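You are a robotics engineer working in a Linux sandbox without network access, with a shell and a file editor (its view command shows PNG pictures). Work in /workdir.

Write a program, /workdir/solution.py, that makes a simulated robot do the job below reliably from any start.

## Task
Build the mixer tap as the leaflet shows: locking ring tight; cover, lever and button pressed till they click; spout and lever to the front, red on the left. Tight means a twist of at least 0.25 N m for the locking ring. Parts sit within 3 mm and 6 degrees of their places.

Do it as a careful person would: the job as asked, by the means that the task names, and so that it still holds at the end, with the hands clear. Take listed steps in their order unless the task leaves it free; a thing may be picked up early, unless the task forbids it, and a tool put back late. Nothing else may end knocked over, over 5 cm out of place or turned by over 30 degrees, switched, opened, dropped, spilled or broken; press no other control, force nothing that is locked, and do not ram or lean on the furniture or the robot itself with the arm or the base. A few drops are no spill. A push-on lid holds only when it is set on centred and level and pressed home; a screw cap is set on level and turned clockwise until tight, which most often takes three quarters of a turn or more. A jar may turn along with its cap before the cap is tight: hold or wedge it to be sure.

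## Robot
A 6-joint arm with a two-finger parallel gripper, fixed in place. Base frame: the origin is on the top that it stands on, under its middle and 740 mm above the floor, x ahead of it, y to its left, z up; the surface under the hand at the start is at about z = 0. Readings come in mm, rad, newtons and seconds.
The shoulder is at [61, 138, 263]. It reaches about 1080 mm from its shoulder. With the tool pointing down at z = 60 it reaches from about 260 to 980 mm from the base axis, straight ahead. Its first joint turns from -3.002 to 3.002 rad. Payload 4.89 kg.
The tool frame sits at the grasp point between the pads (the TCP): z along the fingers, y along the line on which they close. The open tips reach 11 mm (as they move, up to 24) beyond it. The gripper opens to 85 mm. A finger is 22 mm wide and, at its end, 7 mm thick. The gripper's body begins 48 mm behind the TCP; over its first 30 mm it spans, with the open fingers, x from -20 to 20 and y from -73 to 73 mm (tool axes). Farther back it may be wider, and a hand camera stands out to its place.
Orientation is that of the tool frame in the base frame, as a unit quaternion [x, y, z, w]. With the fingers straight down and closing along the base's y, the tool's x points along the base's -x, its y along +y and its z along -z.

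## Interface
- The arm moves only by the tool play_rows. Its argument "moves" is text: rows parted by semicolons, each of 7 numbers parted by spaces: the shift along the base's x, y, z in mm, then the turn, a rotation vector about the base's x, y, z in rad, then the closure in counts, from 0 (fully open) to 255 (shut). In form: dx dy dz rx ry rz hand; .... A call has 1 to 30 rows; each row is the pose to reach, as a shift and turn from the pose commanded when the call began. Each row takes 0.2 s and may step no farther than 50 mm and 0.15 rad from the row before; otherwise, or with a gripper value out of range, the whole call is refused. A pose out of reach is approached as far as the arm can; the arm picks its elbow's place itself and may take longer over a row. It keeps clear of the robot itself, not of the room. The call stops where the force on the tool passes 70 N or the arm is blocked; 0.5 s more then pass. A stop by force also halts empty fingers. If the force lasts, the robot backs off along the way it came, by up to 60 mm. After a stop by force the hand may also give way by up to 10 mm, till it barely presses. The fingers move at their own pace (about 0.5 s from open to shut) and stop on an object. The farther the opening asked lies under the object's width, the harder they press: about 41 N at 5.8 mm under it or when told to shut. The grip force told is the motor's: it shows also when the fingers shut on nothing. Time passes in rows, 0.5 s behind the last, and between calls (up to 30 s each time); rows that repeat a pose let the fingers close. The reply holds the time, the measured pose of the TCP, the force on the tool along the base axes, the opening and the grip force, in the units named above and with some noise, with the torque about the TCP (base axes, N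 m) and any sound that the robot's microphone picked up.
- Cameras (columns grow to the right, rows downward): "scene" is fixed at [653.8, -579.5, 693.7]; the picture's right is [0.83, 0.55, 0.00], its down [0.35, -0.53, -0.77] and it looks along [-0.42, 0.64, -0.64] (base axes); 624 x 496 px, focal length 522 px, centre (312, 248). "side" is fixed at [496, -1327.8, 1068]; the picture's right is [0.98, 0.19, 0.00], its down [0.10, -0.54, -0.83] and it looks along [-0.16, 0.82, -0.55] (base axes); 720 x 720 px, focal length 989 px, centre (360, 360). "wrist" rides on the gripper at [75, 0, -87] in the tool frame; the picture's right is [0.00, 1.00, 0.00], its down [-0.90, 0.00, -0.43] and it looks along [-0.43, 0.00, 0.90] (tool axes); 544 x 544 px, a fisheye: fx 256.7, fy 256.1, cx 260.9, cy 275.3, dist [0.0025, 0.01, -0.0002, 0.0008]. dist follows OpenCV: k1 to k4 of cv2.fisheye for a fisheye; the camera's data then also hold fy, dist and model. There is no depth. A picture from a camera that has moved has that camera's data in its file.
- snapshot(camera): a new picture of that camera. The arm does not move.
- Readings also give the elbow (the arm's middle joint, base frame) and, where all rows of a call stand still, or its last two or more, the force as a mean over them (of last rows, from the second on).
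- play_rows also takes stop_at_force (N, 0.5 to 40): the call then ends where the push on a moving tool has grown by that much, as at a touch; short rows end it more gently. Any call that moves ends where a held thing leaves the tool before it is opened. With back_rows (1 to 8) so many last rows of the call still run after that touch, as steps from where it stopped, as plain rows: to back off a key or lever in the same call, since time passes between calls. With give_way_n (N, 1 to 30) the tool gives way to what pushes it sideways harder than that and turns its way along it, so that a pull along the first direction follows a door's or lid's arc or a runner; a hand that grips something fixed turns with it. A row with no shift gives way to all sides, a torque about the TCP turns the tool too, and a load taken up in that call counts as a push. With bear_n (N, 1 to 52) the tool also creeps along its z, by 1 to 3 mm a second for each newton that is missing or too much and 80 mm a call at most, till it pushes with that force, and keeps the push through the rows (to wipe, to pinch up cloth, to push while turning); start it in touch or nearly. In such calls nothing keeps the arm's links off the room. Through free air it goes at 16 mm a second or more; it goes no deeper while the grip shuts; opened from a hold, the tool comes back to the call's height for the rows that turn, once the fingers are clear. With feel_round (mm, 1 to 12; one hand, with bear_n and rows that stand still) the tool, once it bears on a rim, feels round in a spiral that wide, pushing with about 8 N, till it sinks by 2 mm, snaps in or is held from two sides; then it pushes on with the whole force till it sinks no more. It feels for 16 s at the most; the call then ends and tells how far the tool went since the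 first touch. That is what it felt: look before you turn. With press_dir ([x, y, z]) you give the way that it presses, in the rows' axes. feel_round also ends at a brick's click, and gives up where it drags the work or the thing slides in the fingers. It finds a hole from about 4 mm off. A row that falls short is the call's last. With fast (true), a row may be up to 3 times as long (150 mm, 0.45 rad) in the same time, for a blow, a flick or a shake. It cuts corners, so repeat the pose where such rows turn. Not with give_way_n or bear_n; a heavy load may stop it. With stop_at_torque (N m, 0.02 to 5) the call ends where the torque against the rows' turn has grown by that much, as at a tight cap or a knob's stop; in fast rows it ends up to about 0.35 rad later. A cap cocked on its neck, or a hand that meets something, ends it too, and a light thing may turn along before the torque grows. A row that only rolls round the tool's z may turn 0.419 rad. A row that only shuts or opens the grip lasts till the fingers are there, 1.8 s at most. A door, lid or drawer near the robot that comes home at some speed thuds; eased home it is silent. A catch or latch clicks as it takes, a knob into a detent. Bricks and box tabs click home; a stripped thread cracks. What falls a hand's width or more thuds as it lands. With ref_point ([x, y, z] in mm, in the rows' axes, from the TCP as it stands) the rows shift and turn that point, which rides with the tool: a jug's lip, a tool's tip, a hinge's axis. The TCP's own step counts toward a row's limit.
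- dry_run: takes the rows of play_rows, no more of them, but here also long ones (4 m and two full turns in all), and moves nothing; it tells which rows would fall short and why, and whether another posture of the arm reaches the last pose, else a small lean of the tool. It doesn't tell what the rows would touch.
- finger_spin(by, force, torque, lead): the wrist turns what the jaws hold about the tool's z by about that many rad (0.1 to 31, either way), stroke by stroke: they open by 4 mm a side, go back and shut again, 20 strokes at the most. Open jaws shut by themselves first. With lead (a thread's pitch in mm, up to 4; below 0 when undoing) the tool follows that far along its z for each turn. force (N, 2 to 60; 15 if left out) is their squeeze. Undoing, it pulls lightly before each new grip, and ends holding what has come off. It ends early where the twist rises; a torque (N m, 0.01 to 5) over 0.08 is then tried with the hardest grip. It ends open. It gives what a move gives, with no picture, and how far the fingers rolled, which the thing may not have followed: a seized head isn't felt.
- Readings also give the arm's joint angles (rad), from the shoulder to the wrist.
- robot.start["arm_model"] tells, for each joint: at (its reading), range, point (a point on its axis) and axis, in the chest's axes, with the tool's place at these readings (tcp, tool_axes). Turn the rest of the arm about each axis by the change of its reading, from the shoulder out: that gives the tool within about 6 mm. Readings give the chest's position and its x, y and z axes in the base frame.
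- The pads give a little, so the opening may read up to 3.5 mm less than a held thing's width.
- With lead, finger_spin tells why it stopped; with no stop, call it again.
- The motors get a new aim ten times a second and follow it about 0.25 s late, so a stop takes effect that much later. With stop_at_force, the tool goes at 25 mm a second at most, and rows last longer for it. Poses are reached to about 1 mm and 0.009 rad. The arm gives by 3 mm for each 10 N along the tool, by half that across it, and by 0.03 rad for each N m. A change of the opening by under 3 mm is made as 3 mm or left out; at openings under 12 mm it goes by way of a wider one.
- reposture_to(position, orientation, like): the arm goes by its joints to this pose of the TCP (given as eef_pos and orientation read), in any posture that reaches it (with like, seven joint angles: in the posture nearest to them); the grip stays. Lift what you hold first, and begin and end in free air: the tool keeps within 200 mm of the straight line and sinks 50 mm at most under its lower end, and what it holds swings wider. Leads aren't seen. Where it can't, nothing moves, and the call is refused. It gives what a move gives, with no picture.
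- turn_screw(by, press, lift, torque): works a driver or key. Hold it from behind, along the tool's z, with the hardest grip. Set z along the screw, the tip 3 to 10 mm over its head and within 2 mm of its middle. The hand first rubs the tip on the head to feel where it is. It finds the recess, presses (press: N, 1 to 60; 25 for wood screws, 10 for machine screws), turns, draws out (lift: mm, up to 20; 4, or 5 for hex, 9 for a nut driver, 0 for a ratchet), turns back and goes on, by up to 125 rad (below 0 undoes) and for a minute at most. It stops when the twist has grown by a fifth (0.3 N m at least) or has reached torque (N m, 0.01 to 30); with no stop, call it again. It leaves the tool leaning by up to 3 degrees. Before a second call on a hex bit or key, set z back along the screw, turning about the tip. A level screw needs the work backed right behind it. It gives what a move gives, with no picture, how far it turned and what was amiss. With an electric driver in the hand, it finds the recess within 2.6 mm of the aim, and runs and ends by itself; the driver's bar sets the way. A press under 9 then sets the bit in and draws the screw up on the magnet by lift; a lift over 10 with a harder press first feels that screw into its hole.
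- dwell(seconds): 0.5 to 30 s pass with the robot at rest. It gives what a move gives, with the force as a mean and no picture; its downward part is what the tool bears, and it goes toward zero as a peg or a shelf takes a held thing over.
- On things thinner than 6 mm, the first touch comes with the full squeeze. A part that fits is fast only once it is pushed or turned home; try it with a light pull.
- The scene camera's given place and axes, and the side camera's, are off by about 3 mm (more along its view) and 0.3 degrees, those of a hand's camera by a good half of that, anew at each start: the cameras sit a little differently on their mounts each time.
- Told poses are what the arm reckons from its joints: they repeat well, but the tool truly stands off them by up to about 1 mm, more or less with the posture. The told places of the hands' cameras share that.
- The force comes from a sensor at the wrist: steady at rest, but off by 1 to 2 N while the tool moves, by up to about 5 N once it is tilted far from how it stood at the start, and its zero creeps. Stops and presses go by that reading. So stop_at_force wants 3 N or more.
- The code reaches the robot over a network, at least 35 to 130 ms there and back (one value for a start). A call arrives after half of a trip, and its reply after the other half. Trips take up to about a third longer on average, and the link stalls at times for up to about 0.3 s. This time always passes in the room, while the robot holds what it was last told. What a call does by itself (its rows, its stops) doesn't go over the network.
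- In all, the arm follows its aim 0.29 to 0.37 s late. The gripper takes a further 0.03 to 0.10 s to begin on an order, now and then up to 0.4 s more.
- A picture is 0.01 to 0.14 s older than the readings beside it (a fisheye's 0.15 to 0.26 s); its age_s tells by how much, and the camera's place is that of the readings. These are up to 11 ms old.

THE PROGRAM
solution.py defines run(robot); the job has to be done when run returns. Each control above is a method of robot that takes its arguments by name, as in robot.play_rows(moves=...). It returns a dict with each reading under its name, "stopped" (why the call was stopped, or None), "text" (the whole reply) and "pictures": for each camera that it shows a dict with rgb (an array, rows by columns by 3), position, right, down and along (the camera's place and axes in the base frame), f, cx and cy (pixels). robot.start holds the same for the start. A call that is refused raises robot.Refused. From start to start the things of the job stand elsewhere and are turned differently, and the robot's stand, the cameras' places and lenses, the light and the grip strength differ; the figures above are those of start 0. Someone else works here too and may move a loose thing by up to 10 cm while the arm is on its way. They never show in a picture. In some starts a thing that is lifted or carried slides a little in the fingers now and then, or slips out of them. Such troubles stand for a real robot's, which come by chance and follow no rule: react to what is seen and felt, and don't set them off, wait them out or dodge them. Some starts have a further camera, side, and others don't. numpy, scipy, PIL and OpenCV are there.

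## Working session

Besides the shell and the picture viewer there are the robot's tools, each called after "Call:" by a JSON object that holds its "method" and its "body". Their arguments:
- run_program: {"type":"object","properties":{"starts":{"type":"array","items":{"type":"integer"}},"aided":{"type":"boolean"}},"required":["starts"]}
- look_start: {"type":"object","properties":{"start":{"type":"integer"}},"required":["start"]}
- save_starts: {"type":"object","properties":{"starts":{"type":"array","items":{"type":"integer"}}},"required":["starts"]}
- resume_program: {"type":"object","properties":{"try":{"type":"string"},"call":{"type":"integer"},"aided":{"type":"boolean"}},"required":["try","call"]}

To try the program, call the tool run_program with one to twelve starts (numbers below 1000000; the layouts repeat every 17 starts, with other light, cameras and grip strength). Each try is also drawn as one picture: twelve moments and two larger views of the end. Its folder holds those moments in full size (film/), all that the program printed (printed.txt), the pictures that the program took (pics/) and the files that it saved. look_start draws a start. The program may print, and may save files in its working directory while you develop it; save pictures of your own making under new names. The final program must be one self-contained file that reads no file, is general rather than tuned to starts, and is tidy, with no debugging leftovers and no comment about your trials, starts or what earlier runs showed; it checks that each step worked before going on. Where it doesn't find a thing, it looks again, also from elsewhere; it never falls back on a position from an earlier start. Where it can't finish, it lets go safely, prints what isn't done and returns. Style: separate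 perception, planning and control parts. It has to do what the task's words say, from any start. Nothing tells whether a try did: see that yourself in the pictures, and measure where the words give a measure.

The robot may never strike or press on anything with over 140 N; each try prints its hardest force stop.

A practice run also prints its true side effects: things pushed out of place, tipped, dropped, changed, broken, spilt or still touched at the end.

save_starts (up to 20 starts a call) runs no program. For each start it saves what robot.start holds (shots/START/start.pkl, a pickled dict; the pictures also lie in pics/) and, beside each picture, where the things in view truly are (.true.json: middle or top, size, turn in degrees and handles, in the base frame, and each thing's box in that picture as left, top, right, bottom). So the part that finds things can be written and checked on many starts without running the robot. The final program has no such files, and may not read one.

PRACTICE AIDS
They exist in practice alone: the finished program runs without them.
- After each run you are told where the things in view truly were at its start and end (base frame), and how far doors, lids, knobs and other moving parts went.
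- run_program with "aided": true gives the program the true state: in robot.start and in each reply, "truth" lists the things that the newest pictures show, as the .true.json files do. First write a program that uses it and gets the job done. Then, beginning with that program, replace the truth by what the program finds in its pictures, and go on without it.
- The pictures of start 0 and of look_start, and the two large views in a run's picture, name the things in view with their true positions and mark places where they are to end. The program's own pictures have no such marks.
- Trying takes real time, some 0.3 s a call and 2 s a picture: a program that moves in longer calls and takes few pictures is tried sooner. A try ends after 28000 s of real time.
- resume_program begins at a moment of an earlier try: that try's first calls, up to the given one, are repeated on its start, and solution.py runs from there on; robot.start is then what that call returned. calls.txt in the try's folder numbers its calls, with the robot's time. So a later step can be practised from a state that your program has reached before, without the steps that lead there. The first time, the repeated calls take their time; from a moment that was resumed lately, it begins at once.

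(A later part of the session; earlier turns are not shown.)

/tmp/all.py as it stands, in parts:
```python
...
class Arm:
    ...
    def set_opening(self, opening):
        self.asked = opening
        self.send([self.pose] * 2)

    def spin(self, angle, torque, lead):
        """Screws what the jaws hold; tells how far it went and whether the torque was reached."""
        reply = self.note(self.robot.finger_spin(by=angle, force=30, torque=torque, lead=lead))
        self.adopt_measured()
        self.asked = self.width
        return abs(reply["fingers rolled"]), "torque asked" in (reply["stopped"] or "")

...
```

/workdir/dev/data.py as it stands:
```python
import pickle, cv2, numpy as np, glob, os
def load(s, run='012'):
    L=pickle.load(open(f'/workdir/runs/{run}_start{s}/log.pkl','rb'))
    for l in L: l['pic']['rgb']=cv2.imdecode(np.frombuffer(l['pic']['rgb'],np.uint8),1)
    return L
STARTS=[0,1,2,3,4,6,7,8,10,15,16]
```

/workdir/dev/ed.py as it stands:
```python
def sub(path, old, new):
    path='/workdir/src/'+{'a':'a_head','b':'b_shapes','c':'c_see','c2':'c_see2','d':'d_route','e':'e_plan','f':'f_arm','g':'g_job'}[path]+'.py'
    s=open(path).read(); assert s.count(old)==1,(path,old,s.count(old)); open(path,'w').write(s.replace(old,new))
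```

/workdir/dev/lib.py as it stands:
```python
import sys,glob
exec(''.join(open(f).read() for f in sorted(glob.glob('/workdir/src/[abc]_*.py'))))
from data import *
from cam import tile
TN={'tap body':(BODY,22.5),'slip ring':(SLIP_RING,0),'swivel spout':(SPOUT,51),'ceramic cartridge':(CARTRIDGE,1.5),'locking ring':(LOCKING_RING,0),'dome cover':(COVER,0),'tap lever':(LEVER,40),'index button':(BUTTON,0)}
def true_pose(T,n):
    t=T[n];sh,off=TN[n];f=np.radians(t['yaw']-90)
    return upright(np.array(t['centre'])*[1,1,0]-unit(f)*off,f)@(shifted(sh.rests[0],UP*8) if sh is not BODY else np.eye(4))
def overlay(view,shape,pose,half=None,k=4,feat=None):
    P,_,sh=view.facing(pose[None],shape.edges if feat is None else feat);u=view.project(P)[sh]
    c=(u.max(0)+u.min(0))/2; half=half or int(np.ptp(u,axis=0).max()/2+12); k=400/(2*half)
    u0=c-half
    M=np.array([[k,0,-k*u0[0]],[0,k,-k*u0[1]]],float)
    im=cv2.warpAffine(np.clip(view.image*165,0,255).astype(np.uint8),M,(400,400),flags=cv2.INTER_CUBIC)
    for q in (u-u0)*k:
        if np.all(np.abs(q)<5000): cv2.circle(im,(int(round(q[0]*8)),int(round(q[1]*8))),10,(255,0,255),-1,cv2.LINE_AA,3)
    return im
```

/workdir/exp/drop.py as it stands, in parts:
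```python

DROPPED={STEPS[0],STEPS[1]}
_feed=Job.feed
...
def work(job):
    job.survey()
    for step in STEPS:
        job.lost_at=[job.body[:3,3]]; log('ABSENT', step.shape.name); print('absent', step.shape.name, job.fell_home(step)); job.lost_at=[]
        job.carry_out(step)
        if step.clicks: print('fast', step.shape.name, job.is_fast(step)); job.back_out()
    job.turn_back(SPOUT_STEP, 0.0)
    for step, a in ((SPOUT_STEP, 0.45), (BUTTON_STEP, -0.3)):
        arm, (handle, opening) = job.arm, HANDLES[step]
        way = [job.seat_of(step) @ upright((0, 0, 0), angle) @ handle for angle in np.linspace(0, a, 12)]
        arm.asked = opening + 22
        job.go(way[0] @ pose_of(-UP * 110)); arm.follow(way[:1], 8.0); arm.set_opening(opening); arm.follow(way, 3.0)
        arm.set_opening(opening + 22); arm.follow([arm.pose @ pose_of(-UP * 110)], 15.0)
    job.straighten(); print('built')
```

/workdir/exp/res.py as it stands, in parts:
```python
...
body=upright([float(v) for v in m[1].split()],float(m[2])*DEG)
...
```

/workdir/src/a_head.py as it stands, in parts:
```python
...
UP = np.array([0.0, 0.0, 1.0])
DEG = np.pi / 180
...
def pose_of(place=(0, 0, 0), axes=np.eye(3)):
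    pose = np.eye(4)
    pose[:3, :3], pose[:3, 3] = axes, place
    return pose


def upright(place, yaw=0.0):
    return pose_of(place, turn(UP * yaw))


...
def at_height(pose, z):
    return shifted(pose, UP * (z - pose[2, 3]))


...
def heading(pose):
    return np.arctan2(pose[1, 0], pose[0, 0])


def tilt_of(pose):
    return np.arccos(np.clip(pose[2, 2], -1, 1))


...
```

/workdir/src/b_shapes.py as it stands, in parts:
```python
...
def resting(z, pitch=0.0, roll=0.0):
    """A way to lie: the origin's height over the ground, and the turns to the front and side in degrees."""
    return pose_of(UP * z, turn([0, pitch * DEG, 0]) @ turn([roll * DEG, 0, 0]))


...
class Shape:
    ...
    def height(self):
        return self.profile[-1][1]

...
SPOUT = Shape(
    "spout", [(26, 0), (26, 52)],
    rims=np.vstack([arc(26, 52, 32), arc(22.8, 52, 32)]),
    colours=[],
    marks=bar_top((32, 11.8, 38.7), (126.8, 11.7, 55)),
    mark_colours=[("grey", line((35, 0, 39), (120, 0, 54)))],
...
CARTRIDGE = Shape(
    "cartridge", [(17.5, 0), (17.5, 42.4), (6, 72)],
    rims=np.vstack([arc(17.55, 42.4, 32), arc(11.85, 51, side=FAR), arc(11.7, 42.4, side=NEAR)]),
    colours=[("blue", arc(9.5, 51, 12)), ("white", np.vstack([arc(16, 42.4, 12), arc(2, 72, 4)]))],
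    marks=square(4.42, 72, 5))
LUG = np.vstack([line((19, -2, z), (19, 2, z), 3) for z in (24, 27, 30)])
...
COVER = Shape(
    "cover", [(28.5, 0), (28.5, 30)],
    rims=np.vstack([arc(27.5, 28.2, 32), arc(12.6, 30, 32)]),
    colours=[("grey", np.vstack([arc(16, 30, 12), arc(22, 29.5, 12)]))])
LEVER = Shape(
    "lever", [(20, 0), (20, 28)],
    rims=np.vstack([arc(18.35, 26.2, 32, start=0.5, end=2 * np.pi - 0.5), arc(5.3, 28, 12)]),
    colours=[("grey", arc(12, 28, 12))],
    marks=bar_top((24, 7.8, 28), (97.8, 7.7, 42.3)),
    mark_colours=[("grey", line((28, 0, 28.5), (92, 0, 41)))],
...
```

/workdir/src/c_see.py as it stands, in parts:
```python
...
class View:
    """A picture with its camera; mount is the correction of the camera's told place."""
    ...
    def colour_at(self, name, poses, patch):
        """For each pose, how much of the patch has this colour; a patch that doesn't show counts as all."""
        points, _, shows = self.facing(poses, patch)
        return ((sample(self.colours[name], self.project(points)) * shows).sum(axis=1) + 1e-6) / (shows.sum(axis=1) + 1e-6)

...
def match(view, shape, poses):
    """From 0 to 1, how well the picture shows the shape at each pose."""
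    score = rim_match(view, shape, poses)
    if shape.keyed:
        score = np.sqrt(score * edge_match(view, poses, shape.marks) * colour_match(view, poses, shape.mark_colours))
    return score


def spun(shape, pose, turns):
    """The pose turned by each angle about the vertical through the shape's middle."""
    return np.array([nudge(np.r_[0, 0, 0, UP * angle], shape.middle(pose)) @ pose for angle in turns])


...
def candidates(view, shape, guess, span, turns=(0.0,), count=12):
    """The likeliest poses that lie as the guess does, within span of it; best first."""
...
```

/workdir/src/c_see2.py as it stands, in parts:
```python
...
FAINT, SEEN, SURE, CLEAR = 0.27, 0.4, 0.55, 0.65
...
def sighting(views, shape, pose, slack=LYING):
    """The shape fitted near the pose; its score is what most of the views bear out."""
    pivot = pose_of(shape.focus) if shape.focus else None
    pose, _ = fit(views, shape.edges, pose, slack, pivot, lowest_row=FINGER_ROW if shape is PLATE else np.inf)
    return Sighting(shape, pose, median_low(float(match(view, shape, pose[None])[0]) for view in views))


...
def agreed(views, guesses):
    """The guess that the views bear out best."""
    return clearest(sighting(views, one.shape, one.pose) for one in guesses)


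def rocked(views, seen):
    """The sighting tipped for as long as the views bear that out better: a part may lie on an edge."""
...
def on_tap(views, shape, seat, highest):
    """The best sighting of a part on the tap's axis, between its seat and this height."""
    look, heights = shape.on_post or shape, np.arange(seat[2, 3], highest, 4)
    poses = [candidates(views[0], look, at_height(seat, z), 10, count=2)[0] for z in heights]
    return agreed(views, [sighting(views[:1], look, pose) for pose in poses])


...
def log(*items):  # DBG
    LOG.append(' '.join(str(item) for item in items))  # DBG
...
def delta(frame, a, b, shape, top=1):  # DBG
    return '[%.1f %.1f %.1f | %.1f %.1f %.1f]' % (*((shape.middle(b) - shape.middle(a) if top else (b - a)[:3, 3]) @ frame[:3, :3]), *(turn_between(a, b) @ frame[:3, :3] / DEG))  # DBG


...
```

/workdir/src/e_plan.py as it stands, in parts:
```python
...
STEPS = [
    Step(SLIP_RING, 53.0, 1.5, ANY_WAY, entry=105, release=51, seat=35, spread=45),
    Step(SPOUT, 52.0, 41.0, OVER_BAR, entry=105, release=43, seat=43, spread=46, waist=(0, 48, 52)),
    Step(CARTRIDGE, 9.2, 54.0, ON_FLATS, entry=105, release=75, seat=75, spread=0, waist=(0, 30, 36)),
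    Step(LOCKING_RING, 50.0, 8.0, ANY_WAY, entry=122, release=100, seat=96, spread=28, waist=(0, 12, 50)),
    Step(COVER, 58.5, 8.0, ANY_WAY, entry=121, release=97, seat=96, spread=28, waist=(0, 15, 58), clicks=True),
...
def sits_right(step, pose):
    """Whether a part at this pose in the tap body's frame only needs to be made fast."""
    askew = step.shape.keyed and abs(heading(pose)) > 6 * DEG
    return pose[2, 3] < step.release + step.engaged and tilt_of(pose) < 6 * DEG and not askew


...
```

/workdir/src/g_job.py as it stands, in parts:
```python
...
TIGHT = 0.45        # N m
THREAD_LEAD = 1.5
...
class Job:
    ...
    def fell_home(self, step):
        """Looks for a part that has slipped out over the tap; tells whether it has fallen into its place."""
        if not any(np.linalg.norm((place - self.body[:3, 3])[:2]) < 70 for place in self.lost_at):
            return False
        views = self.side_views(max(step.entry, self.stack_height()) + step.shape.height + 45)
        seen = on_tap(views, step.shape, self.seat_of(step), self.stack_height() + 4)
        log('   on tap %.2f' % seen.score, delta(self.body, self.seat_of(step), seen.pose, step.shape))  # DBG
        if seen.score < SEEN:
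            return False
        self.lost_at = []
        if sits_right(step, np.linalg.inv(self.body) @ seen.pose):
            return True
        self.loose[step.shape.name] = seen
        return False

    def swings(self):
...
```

Call:
{"method": "resume_program", "body": {"try": "023_start33", "call": 17, "aided": true}}

```text
start 33: the program ran to its end; ended at 370 s after 282 calls; force stops 0; side effects: none; picture: runs/036_start33/film.png
truly, at the start (base frame, mm): slip ring middle [226.0, 396.0, 19.0], turned -83.0 degrees; swivel spout middle [323.0, 282.0, 35.0], turned -83.0 degrees; ceramic cartridge middle [372.0, 405.0, 44.0], turned 92.0 degrees; locking ring middle [234.0, -193.0, 21.0], turned 112.0 degrees; dome cover middle [234.0, -311.0, 23.0], turned 151.0 degrees; tap lever middle [372.0, -240.0, 30.0], turned 111.0 degrees; index button middle [319.0, -108.0, 16.0], turned -101.0 degrees; spout board middle [293.0, 339.0, 19.0], turned -83.0 degrees; tap body middle [331.0, 80.0, 53.0], turned -90.0 degrees; leaflet middle [551.0, 63.0, 133.0], turned -91.0 degrees
truly, at the end (base frame, mm): slip ring middle [354.0, 80.0, 39.0], turned -140.0 degrees; swivel spout middle [302.0, 80.0, 70.0], turned -90.0 degrees; ceramic cartridge middle [353.0, 80.0, 119.0], turned -80.0 degrees; locking ring middle [234.0, -193.0, 21.0], turned 112.0 degrees; dome cover middle [234.0, -311.0, 23.0], turned 151.0 degrees; tap lever middle [372.0, -240.0, 30.0], turned 111.0 degrees; index button middle [319.0, -108.0, 16.0], turned -101.0 degrees; tap body middle [331.0, 80.0, 53.0], turned -90.0 degrees; leaflet middle [551.0, 63.0, 133.0], turned -91.0 degrees; spout board middle [293.0, 339.0, 19.0], turned -83.0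 degrees; lever board middle [314.0, -210.0, 11.0], turned -90.0 degrees
absent slip ring False
absent spout False
absent cartridge False
Trying again: dropped on purpose.
Trying again: the cartridge's lug is not to be seen.
Trying again: the cartridge's lug is not to be seen.
Trying again: the cartridge's lug is not to be seen.
Trying again: the cartridge's lug is not to be seen.
Trying again: the cartridge's lug is not to be seen.
Trying again: the cartridge's lug is not to be seen.
Trying again: the cartridge's lug is not to be seen.
STOP the cartridge could not be fitted
```

```bash
cd /workdir && grep -v '^      ' runs/036_start33/log.txt | cut -c1-220 | sed -n '/ABSENT cartridge/,$p' | head -34
```

```text
ABSENT cartridge
   TRUTH swivel spout [303.0, 80.0, 151.0] -> [302.0, 80.0, 70.0] yaw -90.0 -90.0 tilt 2
   plate 0.76 [0.2 0.4 0.0 | -0.0 -0.0 0.0]
   plate 0.78 [-0.2 -0.7 -0.0 | 0.0 0.0 -0.0]
   on tap 0.04 [1.9 6.5 8.4 | -1.0 0.6 134.7]
STEP cartridge
   spot cartridge 0.66 [371.5 406.1  78.1] tilt 0.4 [0.87, 0.66] [0.1 1.0 -1.8 | 0.0 0.3 -0.2]
   grip yaw 0 lean 0 room 23.0
   above 0.66 last 0.66 [371.7 405.6  79.2] tilt 0.3 [-0.0 -0.3 0.5 | 0.1 -0.0 0.0]
   settled 0.65 [-0.0 -0.1 0.8 | -0.3 0.0 0.3]
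   TRUTH ceramic cartridge [372.0, 405.0, 44.0] -> [354.0, 80.0, 159.0] yaw 92.0 -90.0 tilt 0
   plate 0.56 [0.1 -0.2 -0.0 | -0.0 0.0 -0.0]
   hand cartridge kept 0.49 [-1.3 0.0 -0.9 | 0.0 -0.2 -0.0] slid 0.50 [-1.3 0.0 -1.7 | 0.0 -1.1 0.0]
DROP cartridge
Trying again: dropped on purpose.
STEP cartridge
   TRUTH ceramic cartridge [354.0, 80.0, 159.0] -> [353.0, 80.0, 119.0] yaw -90.0 -80.0 tilt 3
   plate 0.70 [-0.2 0.5 0.0 | -0.0 -0.0 -0.0]
   plate 0.76 [0.1 -0.5 -0.0 | 0.0 0.0 0.1]
   on tap 0.52 [-3.2 0.1 7.4 | 4.6 -0.6 -168.6]
   spot cartridge 0.61 [358.1  80.3 153.1] tilt 3.3 [0.86, 0.61] [0.5 0.3 -1.3 | -0.1 0.2 -1.5]
Trying again: the cartridge's lug is not to be seen.
STEP cartridge
   spot cartridge 0.61 [358.   80.3 153.7] tilt 3.4 [0.87, 0.61] [-0.1 0.0 0.7 | 0.2 0.0 0.5]
Trying again: the cartridge's lug is not to be seen.
STEP cartridge
   spot cartridge 0.61 [357.8  79.9 154.6] tilt 3.2 [0.88, 0.61] [-0.3 -0.4 0.9 | 0.1 -0.2 0.3]
Trying again: the cartridge's lug is not to be seen.
STEP cartridge
   spot cartridge 0.60 [357.9  80.4 153.4] tilt 3.2 [0.88, 0.6] [0.2 0.5 -1.2 | -0.2 0.0 0.4]
Trying again: the cartridge's lug is not to be seen.
STEP cartridge
   spot cartridge 0.61 [357.8  80.1 154. ] tilt 3.2 [0.87, 0.61] [-0.1 -0.3 0.6 | -0.1 0.0 -1.8]
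Trying again: the cartridge's lug is not to be seen.
```

```bash
cd /workdir && ls runs/036_start33/pics | tail -18 | tr '\n' ' '; python3 - <<'EOF'
import glob
from PIL import Image
f=sorted(glob.glob('/workdir/runs/036_start33/pics/*wrist.png'))[-6:]
im=Image.new('RGB',(1200,800))
for k,p in enumerate(f): im.paste(Image.open(p).resize((400,400)),(k%3*400,k//3*400))
im.save('/workdir/pics/w2.png')
EOF
```

```text
299_wrist.json 299_wrist.png 304_wrist.json 304_wrist.png 308_wrist.json 308_wrist.png 314_wrist.json 314_wrist.png 317_wrist.json 317_wrist.png 321_wrist.json 321_wrist.png 325_wrist.json 325_wrist.png 330_wrist.json 330_wrist.png 334_wrist.json 334_wrist.png 
```

View /workdir/pics/w2.png

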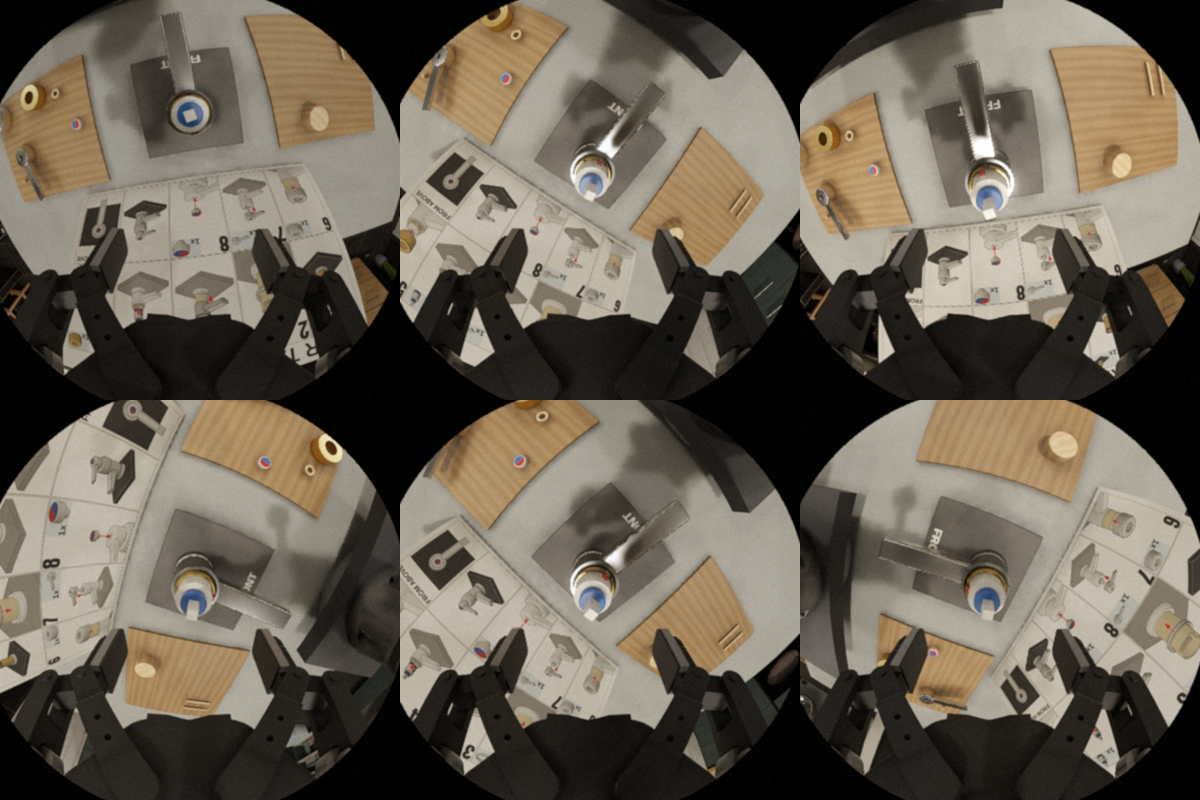

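```bash
cd /workdir/dev && cat > w3.py <<'EOF'
from lib import *
import json
from PIL import Image
L=load(33,'023'); mount=L[-1]['mount']
def pic(p):
    d=json.load(open(p.replace('.png','.json'))); d['rgb']=np.array(Image.open(p).convert('RGB')); return d
f=sorted(glob.glob('/workdir/runs/036_start33/pics/*wrist.png'))[-8:]
V=[View(pic(p),mount) for p in f]
pose=upright((353.5,80,82),np.radians(-80-90))
s=sighting(V,CARTRIDGE,pose); print(s.score,s.pose[:3,3].round(1),tilt_of(s.pose)/DEG,heading(s.pose)/DEG)
for k in range(4):
    p=spun(CARTRIDGE,s.pose,np.arange(4)*np.pi/2)
    if k==0: print(np.array([v.colour_at('red',p,LUG) for v in V]).round(2))
Image.fromarray(np.vstack([np.hstack([overlay(v,CARTRIDGE,s.pose,half=40,feat=np.vstack([LUG])) for v in V[a:a+3]]) for a in (2,5)])).save('/workdir/pics/w3.png')
EOF
python3 w3.py
```

```text
0.0 [357.6  81.6  82.2] 4.169824336430592 -169.8352459630231
[[1.   0.   0.   0.  ]
 [0.9  0.   0.   0.  ]
 [0.6  0.   0.   0.  ]
 [1.   0.   0.   0.  ]
 [1.   0.   0.   0.  ]
 [0.3  0.   0.   0.  ]
 [1.   0.   0.   0.  ]
 [0.94 0.   0.   0.  ]]
```

View /workdir/pics/w3.png

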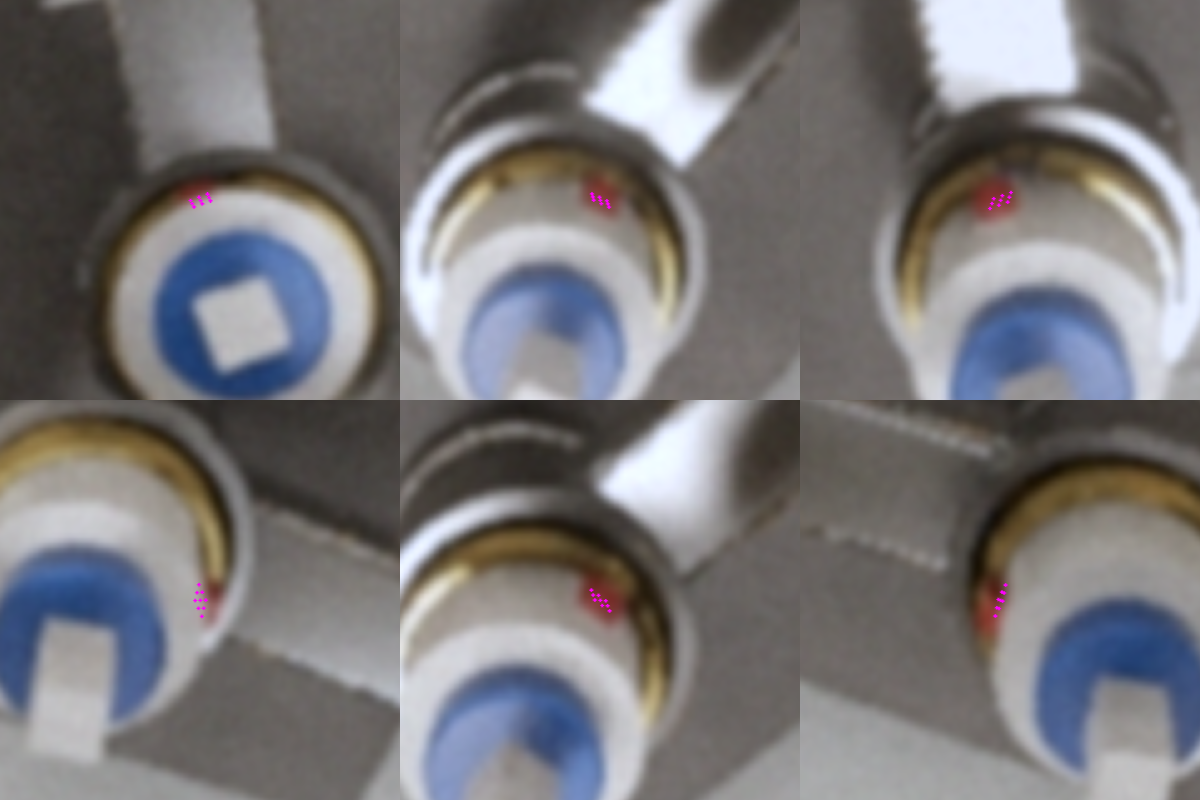

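```bash
cd /workdir/dev && python3 - <<'EOF'
from ed import sub
sub('c2','''    poses = spun(CARTRIDGE, pose, np.arange(4) * np.pi / 2)
''','''    poses = rolled(pose, np.arange(4) * np.pi / 2)
''')
sub('c2','''    poses = pose @ np.array([upright((0, 0, 0), angle) for angle in np.arange(-180, 180) * DEG])
''','''    poses = rolled(pose, np.arange(-180, 180) * DEG)
''')
sub('c','''def best_turn(''','''def rolled(pose, turns):
    """The pose turned by each angle about its own axis."""
    return pose @ np.array([upright((0, 0, 0), angle) for angle in turns])


def best_turn(''')
sub('g','''            rolled, tight = 0.0, False
            while not tight and rolled < 40:
                angle, tight = arm.spin(25, TIGHT, THREAD_LEAD)
                rolled += max(angle, 5)
            arm.set_opening(step.opening)
            log('   rolled %.1f' % rolled, tight)  # DBG''','''            turned, tight = 0.0, False
            while not tight and turned < 40:
                angle, tight = arm.spin(25, TIGHT, THREAD_LEAD)
                turned += max(angle, 5)
            arm.set_opening(step.opening)
            log('   rolled %.1f' % turned, tight)  # DBG''')
sub('g','arm.spin(-rolled - 3','arm.spin(-turned - 3')
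EOF
cd /workdir; python3 exp/res.py 023 33 0 exp/drop.py
```

```text
(no output)
```

Call:
{"method": "resume_program", "body": {"try": "023_start33", "call": 17, "aided": true}}

```text
start 33: the program ran to its end; ended at 1100 s after 478 calls; force stops 0; side effects: none; picture: runs/037_start33/film.png
truly, at the start (base frame, mm): slip ring middle [226.0, 396.0, 19.0], turned -83.0 degrees; swivel spout middle [323.0, 282.0, 35.0], turned -83.0 degrees; ceramic cartridge middle [372.0, 405.0, 44.0], turned 92.0 degrees; locking ring middle [234.0, -193.0, 21.0], turned 112.0 degrees; dome cover middle [234.0, -311.0, 23.0], turned 151.0 degrees; tap lever middle [372.0, -240.0, 30.0], turned 111.0 degrees; index button middle [319.0, -108.0, 16.0], turned -101.0 degrees; spout board middle [293.0, 339.0, 19.0], turned -83.0 degrees; tap body middle [331.0, 80.0, 53.0], turned -90.0 degrees; leaflet middle [551.0, 63.0, 133.0], turned -91.0 degrees
truly, at the end (base frame, mm): slip ring middle [364.0, 93.0, 39.0], turned -135.0 degrees; swivel spout middle [313.0, 92.0, 70.0], turned -90.0 degrees; ceramic cartridge middle [363.0, 92.0, 111.0], turned -88.0 degrees; locking ring middle [364.0, 92.0, 108.0], turned 164.0 degrees; dome cover middle [364.0, 92.0, 111.0], turned -111.0 degrees; tap lever middle [133.0, 131.0, 11.0], turned -131.0 degrees; index button middle [319.0, -108.0, 16.0], turned -101.0 degrees; tap body middle [341.0, 91.0, 53.0], turned -87.0 degrees; leaflet middle [551.0, 63.0, 133.0], turned -91.0 degrees; lever board middle [314.0, -210.0, 11.0], turned -90.0 degrees; spout board middle [293.0, 339.0, 19.0], turned -83.0 degrees
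absent slip ring False
absent spout False
absent cartridge False
Trying again: dropped on purpose.
absent locking ring False
Trying again: dropped on purpose.
absent cover False
Trying again: dropped on purpose.
fast cover True
absent lever False
Trying again: dropped on purpose.
STOP the lever is nowhere to be seen
```

```bash
cd /workdir; grep -v '^      ' runs/037_start33/log.txt | cut -c1-200 | sed -n '/DROP cartridge/,$p' | grep -v 'spot\|above\|settled\|grip' | head -80
```

```text
DROP cartridge
Trying again: dropped on purpose.
STEP cartridge
   TRUTH ceramic cartridge [354.0, 80.0, 159.0] -> [351.0, 80.0, 111.0] yaw -91.0 -91.0 tilt 0
   plate 0.75 [-0.4 0.8 -0.0 | 0.0 0.0 -0.1]
   plate 0.78 [0.0 -0.9 -0.0 | -0.0 0.0 0.1]
   on tap 0.54 [0.7 0.5 -0.4 | -0.1 0.0 -1.6]
   top gap -0.0
ABSENT locking ring
   plate 0.76 [-0.2 0.9 0.0 | -0.0 -0.0 -0.1]
   plate 0.79 [0.4 -0.5 -0.0 | 0.0 0.0 0.1]
   on tap 0.02 [0.5 4.3 11.5 | -0.6 0.3 0.0]
STEP locking ring
   TRUTH locking ring [234.0, -193.0, 21.0] -> [353.0, 80.0, 177.0] yaw 112.0 -173.0 tilt 0
   plate 0.45 [-0.0 0.0 -0.0 | -0.0 0.0 -0.0]
   hand locking ring kept 0.73 [-0.4 -0.1 -0.2 | -0.0 0.1 -0.1] slid 0.74 [0.9 0.2 -0.9 | 0.0 2.3 0.1]
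DROP locking ring
Trying again: dropped on purpose.
STEP locking ring
   TRUTH locking ring [353.0, 80.0, 177.0] -> [353.0, 80.0, 113.0] yaw -173.0 -176.0 tilt 0
   plate 0.62 [-0.1 0.6 0.0 | -0.0 -0.0 -0.0]
   plate 0.66 [0.0 -0.9 -0.0 | -0.0 0.0 0.1]
   on tap 0.73 [0.3 0.1 4.1 | 0.9 0.4 -8.7]
   rolled 17.5 True
   top gap 0.1
ABSENT cover
   TRUTH locking ring [353.0, 80.0, 113.0] -> [353.0, 80.0, 108.0] yaw -176.0 161.0 tilt 0
   plate 0.66 [0.1 0.7 0.0 | -0.0 -0.0 -0.4]
   plate 0.72 [-0.2 -0.3 -0.0 | -0.0 0.0 0.1]
   on tap 0.13 [-5.7 1.4 15.1 | -1.2 -0.4 -1.8]
STEP cover
   TRUTH dome cover [234.0, -311.0, 23.0] -> [354.0, 80.0, 179.0] yaw 151.0 -122.0 tilt 0
   plate 0.61 [0.3 -0.4 -0.0 | -0.0 0.0 -0.1]
   hand cover kept 0.58 [0.2 0.0 0.2 | 0.0 0.0 0.0] slid 0.63 [0.6 -0.0 0.1 | -0.1 1.8 0.1]
DROP cover
Trying again: dropped on purpose.
STEP cover
   TRUTH dome cover [354.0, 80.0, 179.0] -> [355.0, 79.0, 126.0] yaw -122.0 -120.0 tilt 9
   plate 0.62 [-0.2 0.7 -0.0 | 0.0 0.0 0.1]
   plate 0.63 [0.1 -0.3 -0.0 | -0.0 0.0 0.0]
   on tap 0.73 [-3.6 0.5 14.5 | -0.5 -6.0 1.2]
   TRUTH dome cover [355.0, 79.0, 126.0] -> [353.0, 80.0, 181.0] yaw -120.0 -115.0 tilt 0
   plate 0.61 [0.1 -0.2 -0.0 | -0.0 0.0 0.2]
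   hand cover kept 0.65 [-0.3 -0.3 -0.2 | -0.1 0.1 0.0] slid 0.65 [0.2 -0.3 -0.4 | -0.1 0.7 0.0]
   aim off [-0.3   0.01] goal z 123.7
   lowered gap -0.5
   top gap 0.7
   pressed, clicks 1
   fast True
ABSENT lever
   TRUTH dome cover [353.0, 80.0, 181.0] -> [353.0, 80.0, 111.0] yaw -115.0 -115.0 tilt 0
   plate 0.66 [-0.4 0.5 0.0 | -0.0 -0.0 -0.3]
   plate 0.67 [-0.2 -0.4 -0.0 | -0.0 0.0 0.2]
   on tap 0.03 [-8.5 -4.7 11.5 | -0.1 -0.7 3.0]
STEP lever
   TRUTH tap lever [372.0, -240.0, 30.0] -> [315.0, 79.0, 193.0] yaw 111.0 -89.0 tilt 1
   plate 0.50 [0.5 0.2 0.0 | -0.0 0.0 -0.2]
   hand lever kept 0.49 [1.3 -0.6 0.7 | 0.0 0.2 -1.1] slid 0.66 [-1.1 0.0 -9.3 | -0.0 -3.1 -0.1]
DROP lever
Trying again: dropped on purpose.
STEP lever
   TRUTH tap lever [315.0, 79.0, 193.0] -> [309.0, 80.0, 147.0] yaw -89.0 -91.0 tilt 24
   plate 0.39 [-0.3 0.7 0.0 | -0.0 -0.0 0.0]
   plate 0.50 [0.1 -0.4 -0.0 | 0.0 0.0 0.1]
   on tap 0.12 [10.8 -0.2 10.0 | -0.9 1.2 12.1]
   search lever [345. -88.  89.] []
   search lever [354.  80. 178.] [([246, 78, 24], 88, 0.59)]
   TRUTH tap lever [309.0, 80.0, 147.0] -> [311.0, 82.0, 127.0] yaw -91.0 -93.0 tilt 48
   TRUTH slip ring [353.0, 80.0, 39.0] -> [364.0, 93.0, 39.0] yaw -134.0 -134.0 tilt 1
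   TRUTH swivel spout [302.0, 79.0, 70.0] -> [313.0, 92.0, 70.0] yaw -89.0 -89.0 tilt 1
   TRUTH ceramic cartridge [352.0, 79.0, 111.0] -> [363.0, 92.0, 111.0] yaw -91.0 -88.0 tilt 0
   TRUTH locking ring [353.0, 79.0, 108.0] -> [364.0, 92.0, 108.0] yaw 160.0 164.0 tilt 0
   TRUTH dome cover [353.0, 79.0, 111.0] -> [364.0, 92.0, 111.0] yaw -115.0 -111.0 tilt 0
   TRUTH tap lever [311.0, 82.0, 127.0] -> [321.0, 88.0, 127.0] yaw -94.0 -83.0 tilt 48
   TRUTH tap body [331.0, 80.0, 53.0] -> [341.0, 91.0, 53.0] yaw -90.0 -87.0 tilt 0
   search lever [ 336. -255.    0.] []
   search lever [345. -88.  89.] [([333, 11, 23], 90, 0.43), ([294, 13, 42], 23, 0.36), ([292, 16, 37], 0, 0.35)]
   TRUTH tap lever [320.0, 88.0, 127.0] -> [309.0, 88.0, 127.0] yaw -83.0 -89.0 tilt 45
   search lever [354.  80. 178.] [([165, -72, 19], 79, 0.38), ([312, 105, 42], 16, 0.36)]
   search lever [ 336. -255.    0.] [([524, -365, 37], 12, 0.34)]
```

View /workdir/runs/037_start33/film.png

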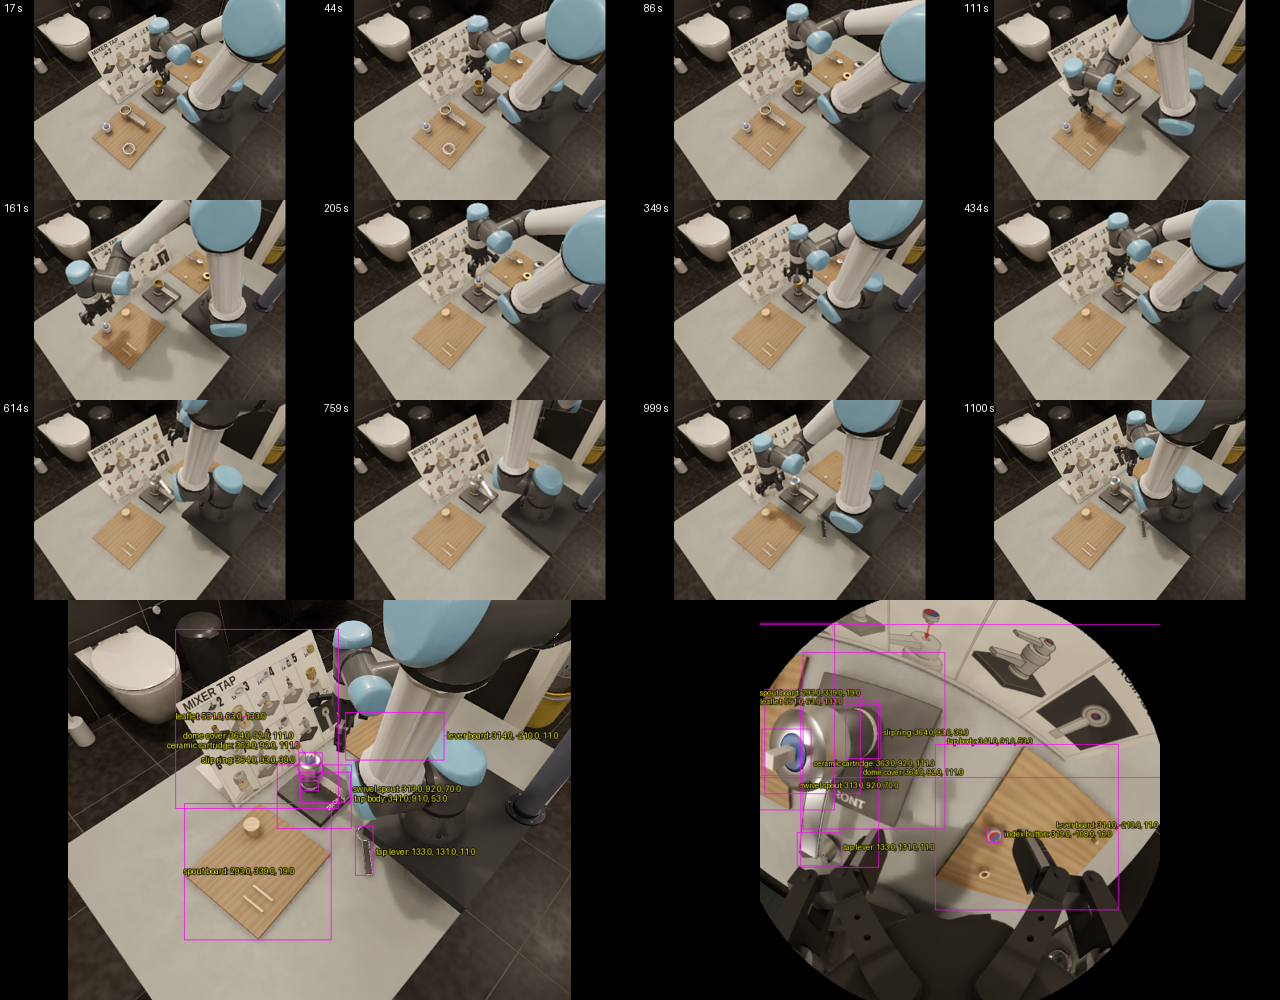

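```bash
cd /workdir && sed -n '/search lever \[354.  80. 178.\] \[(\[246/,$p' runs/037_start33/log.txt | cut -c1-170 | head -24; grep -n 'TRUTH tap lever' runs/037_start33/log.txt | cut -c1-140 | tail -5
```

```text
   search lever [354.  80. 178.] [([246, 78, 24], 88, 0.59)]
      t554 [350.6  53.4 171.9] F[2.  1.2 0.2] w85.2 
      picture
      t556 [336.3 104.  171.6] F[ 0.6  0.2 -0.2] w85.2 
      picture
   TRUTH tap lever [309.0, 80.0, 147.0] -> [311.0, 82.0, 127.0] yaw -91.0 -93.0 tilt 48
   spot lever 0.46 [271.8  76.1  36.3] tilt 91.3 [0.49, 0.46] [-50.5 2.3 9.4 | -9.2 -152.9 5.5]
      t566 [344.4 -82.6 126.2] F[ 0.6  0.2 -0.2] w85.2 
      t567 [ 331.1 -116.1  116.8] F[ 1.   0.6 -0.6] w85.2 
      picture
   spot lever 0.48 [271.6  76.1  35.9] tilt 91.2 [0.49, 0.48, 0.0] [-51.1 2.5 7.3 | -9.8 -155.5 5.2]
      t575 [341.9  86.4 171.9] F[ 0.5  0.4 -0.3] w85.2 
      picture
   TRUTH slip ring [353.0, 80.0, 39.0] -> [364.0, 93.0, 39.0] yaw -134.0 -134.0 tilt 1
   TRUTH swivel spout [302.0, 79.0, 70.0] -> [313.0, 92.0, 70.0] yaw -89.0 -89.0 tilt 1
   TRUTH ceramic cartridge [352.0, 79.0, 111.0] -> [363.0, 92.0, 111.0] yaw -91.0 -88.0 tilt 0
   TRUTH locking ring [353.0, 79.0, 108.0] -> [364.0, 92.0, 108.0] yaw 160.0 164.0 tilt 0
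   TRUTH dome cover [353.0, 79.0, 111.0] -> [364.0, 92.0, 111.0] yaw -115.0 -111.0 tilt 0
   TRUTH tap lever [311.0, 82.0, 127.0] -> [321.0, 88.0, 127.0] yaw -94.0 -83.0 tilt 48
   TRUTH tap body [331.0, 80.0, 53.0] -> [341.0, 91.0, 53.0] yaw -90.0 -87.0 tilt 0
   spot lever 0.14 [274.2  53.1  21.6] tilt 91.0 [0.14, 0.14, 0.29, 0.0] [-48.5 -18.9 -6.3 | -12.7 -154.1 4.9]
      t584 [ 369.5 -322.3  250. ] F[ 0.9  0.4 -0.8] w85.2 
      picture
   search lever [ 336. -255.    0.] []
372:   TRUTH tap lever [309.0, 80.0, 147.0] -> [311.0, 82.0, 127.0] yaw -91.0 -93.0 tilt 48
385:   TRUTH tap lever [311.0, 82.0, 127.0] -> [321.0, 88.0, 127.0] yaw -94.0 -83.0 tilt 48
425:   TRUTH tap lever [320.0, 88.0, 127.0] -> [309.0, 88.0, 127.0] yaw -83.0 -89.0 tilt 45
462:   TRUTH tap lever [309.0, 88.0, 127.0] -> [176.0, 103.0, 54.0] yaw -89.0 -105.0 tilt 47
489:   TRUTH tap lever [176.0, 106.0, 53.0] -> [133.0, 131.0, 11.0] yaw -109.0 -131.0 tilt 24
```

```bash
cd /workdir && python3 - <<'EOF'
import glob,re
import numpy as np
for f in sorted(glob.glob('runs/0[12]*_start*/log.txt')):
    T=open(f).read().splitlines(); body=None; step=None; src=None
    for k,t in enumerate(T):
        m=re.match(r'body \[(.*?)\]',t)
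        if m: body=np.array(m[1].split(),float)
        if t.startswith('STEP'): step=t[5:]
        m=re.match(r'   above .*?\[(.*?)\]',t)
        if m: src=np.array(m[1].split(),float)
        if ('left the tool' in t or 'slipped out' in t) and body is not None and src is not None:
            j=k
            while not T[j].startswith('      t'): j-=1
            p=np.array(re.search(r'\[(.*?)\]',T[j])[1].split(),float)
            if 'left' in t or 'left the tool' not in T[j]: print(f.split('/')[1],step,'z%.0f'%p[2],'from src %.0f'%np.linalg.norm((p-src)[:2]),'to tap %.0f'%np.linalg.norm((p-body)[:2]), 'L' if 'left' in t else 's')
EOF
```

```text
023_start20 cover z149 from src 291 to tap 1 L
023_start20 lever z109 from src 72 to tap 248 L
023_start21 cover z149 from src 354 to tap 0 L
023_start22 cover z149 from src 403 to tap 1 L
023_start28 cover z149 from src 295 to tap 1 L
023_start29 spout z112 from src 2 to tap 247 L
023_start29 cover z149 from src 409 to tap 0 L
023_start33 cover z149 from src 409 to tap 0 L
023_start34 cover z149 from src 252 to tap 1 L
023_start34 lever z156 from src 217 to tap 115 L
023_start35 cover z116 from src 101 to tap 227 L
023_start35 cover z149 from src 279 to tap 1 L
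023_start35 lever z85 from src 1 to tap 328 L
023_start37 cover z149 from src 292 to tap 3 L
023_start38 cover z149 from src 355 to tap 1 L
```

```bash
cd /workdir/dev && python3 - <<'EOF'
from ed import sub
sub('c2','''    """The best sighting of a part on the tap's axis, between its seat and this height."""
    look, heights = shape.on_post or shape, np.arange(seat[2, 3], highest, 4)
    poses = [candidates(views[0], look, at_height(seat, z), 10, count=2)[0] for z in heights]
    return agreed(views, [sighting(views[:1], look, pose) for pose in poses])''',
'''    """The best sighting of a part on the tap, between its seat and this height; its bar may have tipped it."""
    look, guesses = shape.on_post or shape, []
    for z, pitch in product(np.arange(seat[2, 3], highest, 4), (0, 20, 40, 60) if shape.bar_tip else (0,)):
        pose = candidates(views[0], look, at_height(seat, z) @ resting(0, pitch), 10 + pitch / 2, count=2)[0]
        guesses.append(sighting(views[:1], look, pose))
    return rocked(views, agreed(views, guesses))''')
EOF
cat > w2.py <<'EOF'
from lib import *
import time
from PIL import Image
ims=[]
for run,prev,shape,seatz,top,tn in (('035','slip ring',SPOUT,43,105,'swivel spout'),('037','cover',LEVER,131,147,'tap lever'),('037','locking ring',COVER,96,147,'dome cover'),('037','spout',CARTRIDGE,75,105,'ceramic cartridge')):
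    L=load(33,run)
    R=[r for r in L if r['tag']=='seated' and r['shape']==prev]
    for a in range(0,len(R),2):
        V=[View(r['pic'],r['mount']) for r in R[a:a+2]]
        seat=R[a+1]['body']@pose_of(UP*seatz); t=time.time()
        o=on_tap(V,shape,seat,top+4 if shape is SPOUT or shape is CARTRIDGE else top+14)
        T=R[a+1]['truth'].get(tn,{})
        print(run,shape.name,'%.2f'%o.score,delta(seat,seat,o.pose,shape,0),T.get('centre'),T.get('tilt'),'%.0fs'%(time.time()-t))
        if a==2 and shape.bar_tip: ims+=[overlay(v,shape,o.pose) for v in V]
Image.fromarray(np.vstack([np.hstack(ims[:2]),np.hstack(ims[2:4])])).save('/workdir/pics/w1.png')
EOF
python3 w2.py
```

```text
035 spout 0.14 [50.3 36.9 25.3 | 29.3 57.4 -53.8] [323.0, 282.0, 35.0] 3 3s
035 spout 0.34 [13.7 -1.1 66.5 | 0.8 62.0 -0.2] [280.0, 81.0, 60.0] 60 3s
037 lever 0.12 [-8.6 19.2 7.0 | -0.1 17.8 2.0] [372.0, -240.0, 30.0] 0 1s
037 lever 0.55 [-0.6 -1.0 12.3 | -2.4 24.2 -1.4] [309.0, 80.0, 147.0] 24 2s
037 cover 0.13 [-5.5 0.8 15.1 | -1.2 -0.4 -1.8] [234.0, -311.0, 23.0] 0 0s
037 cover 0.73 [-0.5 0.2 14.7 | -0.5 -6.0 1.2] [355.0, 79.0, 126.0] 9 0s
037 cartridge 0.03 [2.5 5.4 9.1 | -1.3 -0.3 48.5] [372.0, 405.0, 44.0] 0 0s
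037 cartridge 0.54 [0.7 0.5 -0.4 | -0.1 0.0 -1.6] [351.0, 80.0, 111.0] 0 0s
```

View /workdir/pics/w1.png

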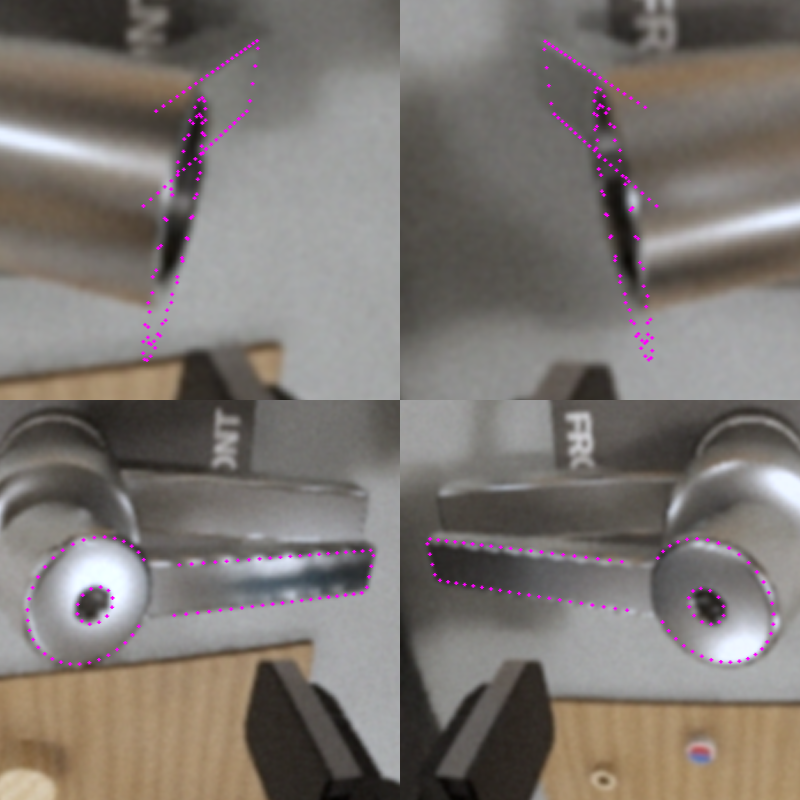

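```bash
cd /workdir/dev && python3 - <<'EOF'
from ed import sub
sub('g','''        if seen.score < SEEN:
            return False
        self.lost_at = []
        if sits_right(step, np.linalg.inv(self.body) @ seen.pose):
            return True
        self.loose[step.shape.name] = seen
        return False
''','''        home = seen.score > SEEN and sits_right(step, np.linalg.inv(self.body) @ seen.pose)
        if seen.score > FAINT:
            self.lost_at = []
            if not home:
                self.loose[step.shape.name] = seen
        return home
''')
EOF
cd /workdir; python3 - <<'EOF'
s=open('exp/drop.py').read()
s=s.replace('DROPPED={STEPS[0],STEPS[1]}','DROPPED=set(STEPS[:5])')
s=s.replace('''        job.lost_at=[job.body[:3,3]]; log('ABSENT', step.shape.name); print('absent', step.shape.name, job.fell_home(step)); job.lost_at=[]
''','')
open('exp/drop.py','w').write(s)
EOF
python3 exp/res.py 023 33 0 exp/drop.py
```

```text
(no output)
```

Call:
{"method": "resume_program", "body": {"try": "023_start33", "call": 17, "aided": true}}

```text
start 33: the program ran to its end; ended at 677 s after 353 calls; force stops 0; side effects: none; picture: runs/038_start33/film.png
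truly, at the start (base frame, mm): slip ring middle [226.0, 396.0, 19.0], turned -83.0 degrees; swivel spout middle [323.0, 282.0, 35.0], turned -83.0 degrees; ceramic cartridge middle [372.0, 405.0, 44.0], turned 92.0 degrees; locking ring middle [234.0, -193.0, 21.0], turned 112.0 degrees; dome cover middle [234.0, -311.0, 23.0], turned 151.0 degrees; tap lever middle [372.0, -240.0, 30.0], turned 111.0 degrees; index button middle [319.0, -108.0, 16.0], turned -101.0 degrees; spout board middle [293.0, 339.0, 19.0], turned -83.0 degrees; tap body middle [331.0, 80.0, 53.0], turned -90.0 degrees; leaflet middle [551.0, 63.0, 133.0], turned -91.0 degrees
truly, at the end (base frame, mm): slip ring middle [354.0, 80.0, 39.0], turned -130.0 degrees; swivel spout middle [302.0, 80.0, 70.0], turned -90.0 degrees; locking ring middle [353.0, 80.0, 108.0], turned 170.0 degrees; dome cover middle [353.0, 80.0, 111.0], turned -116.0 degrees; tap lever middle [311.0, 80.0, 127.0], turned -90.0 degrees; index button middle [319.0, -108.0, 16.0], turned -101.0 degrees; tap body middle [331.0, 80.0, 53.0], turned -90.0 degrees; leaflet middle [551.0, 63.0, 133.0], turned -91.0 degrees; spout board middle [293.0, 339.0, 19.0], turned -83.0 degrees; lever board middle [314.0, -210.0, 11.0], turned -90.0 degrees
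fast cover True
Trying again: dropped on purpose.
Trying again: the fingers met something beside the lever.
Trying again: the fingers met something beside the lever.
Trying again: the fingers met something beside the lever.
Trying again: the fingers met something beside the lever.
Trying again: the fingers met something beside the lever.
Trying again: the fingers met something beside the lever.
Trying again: the fingers met something beside the lever.
STOP the lever could not be fitted
```

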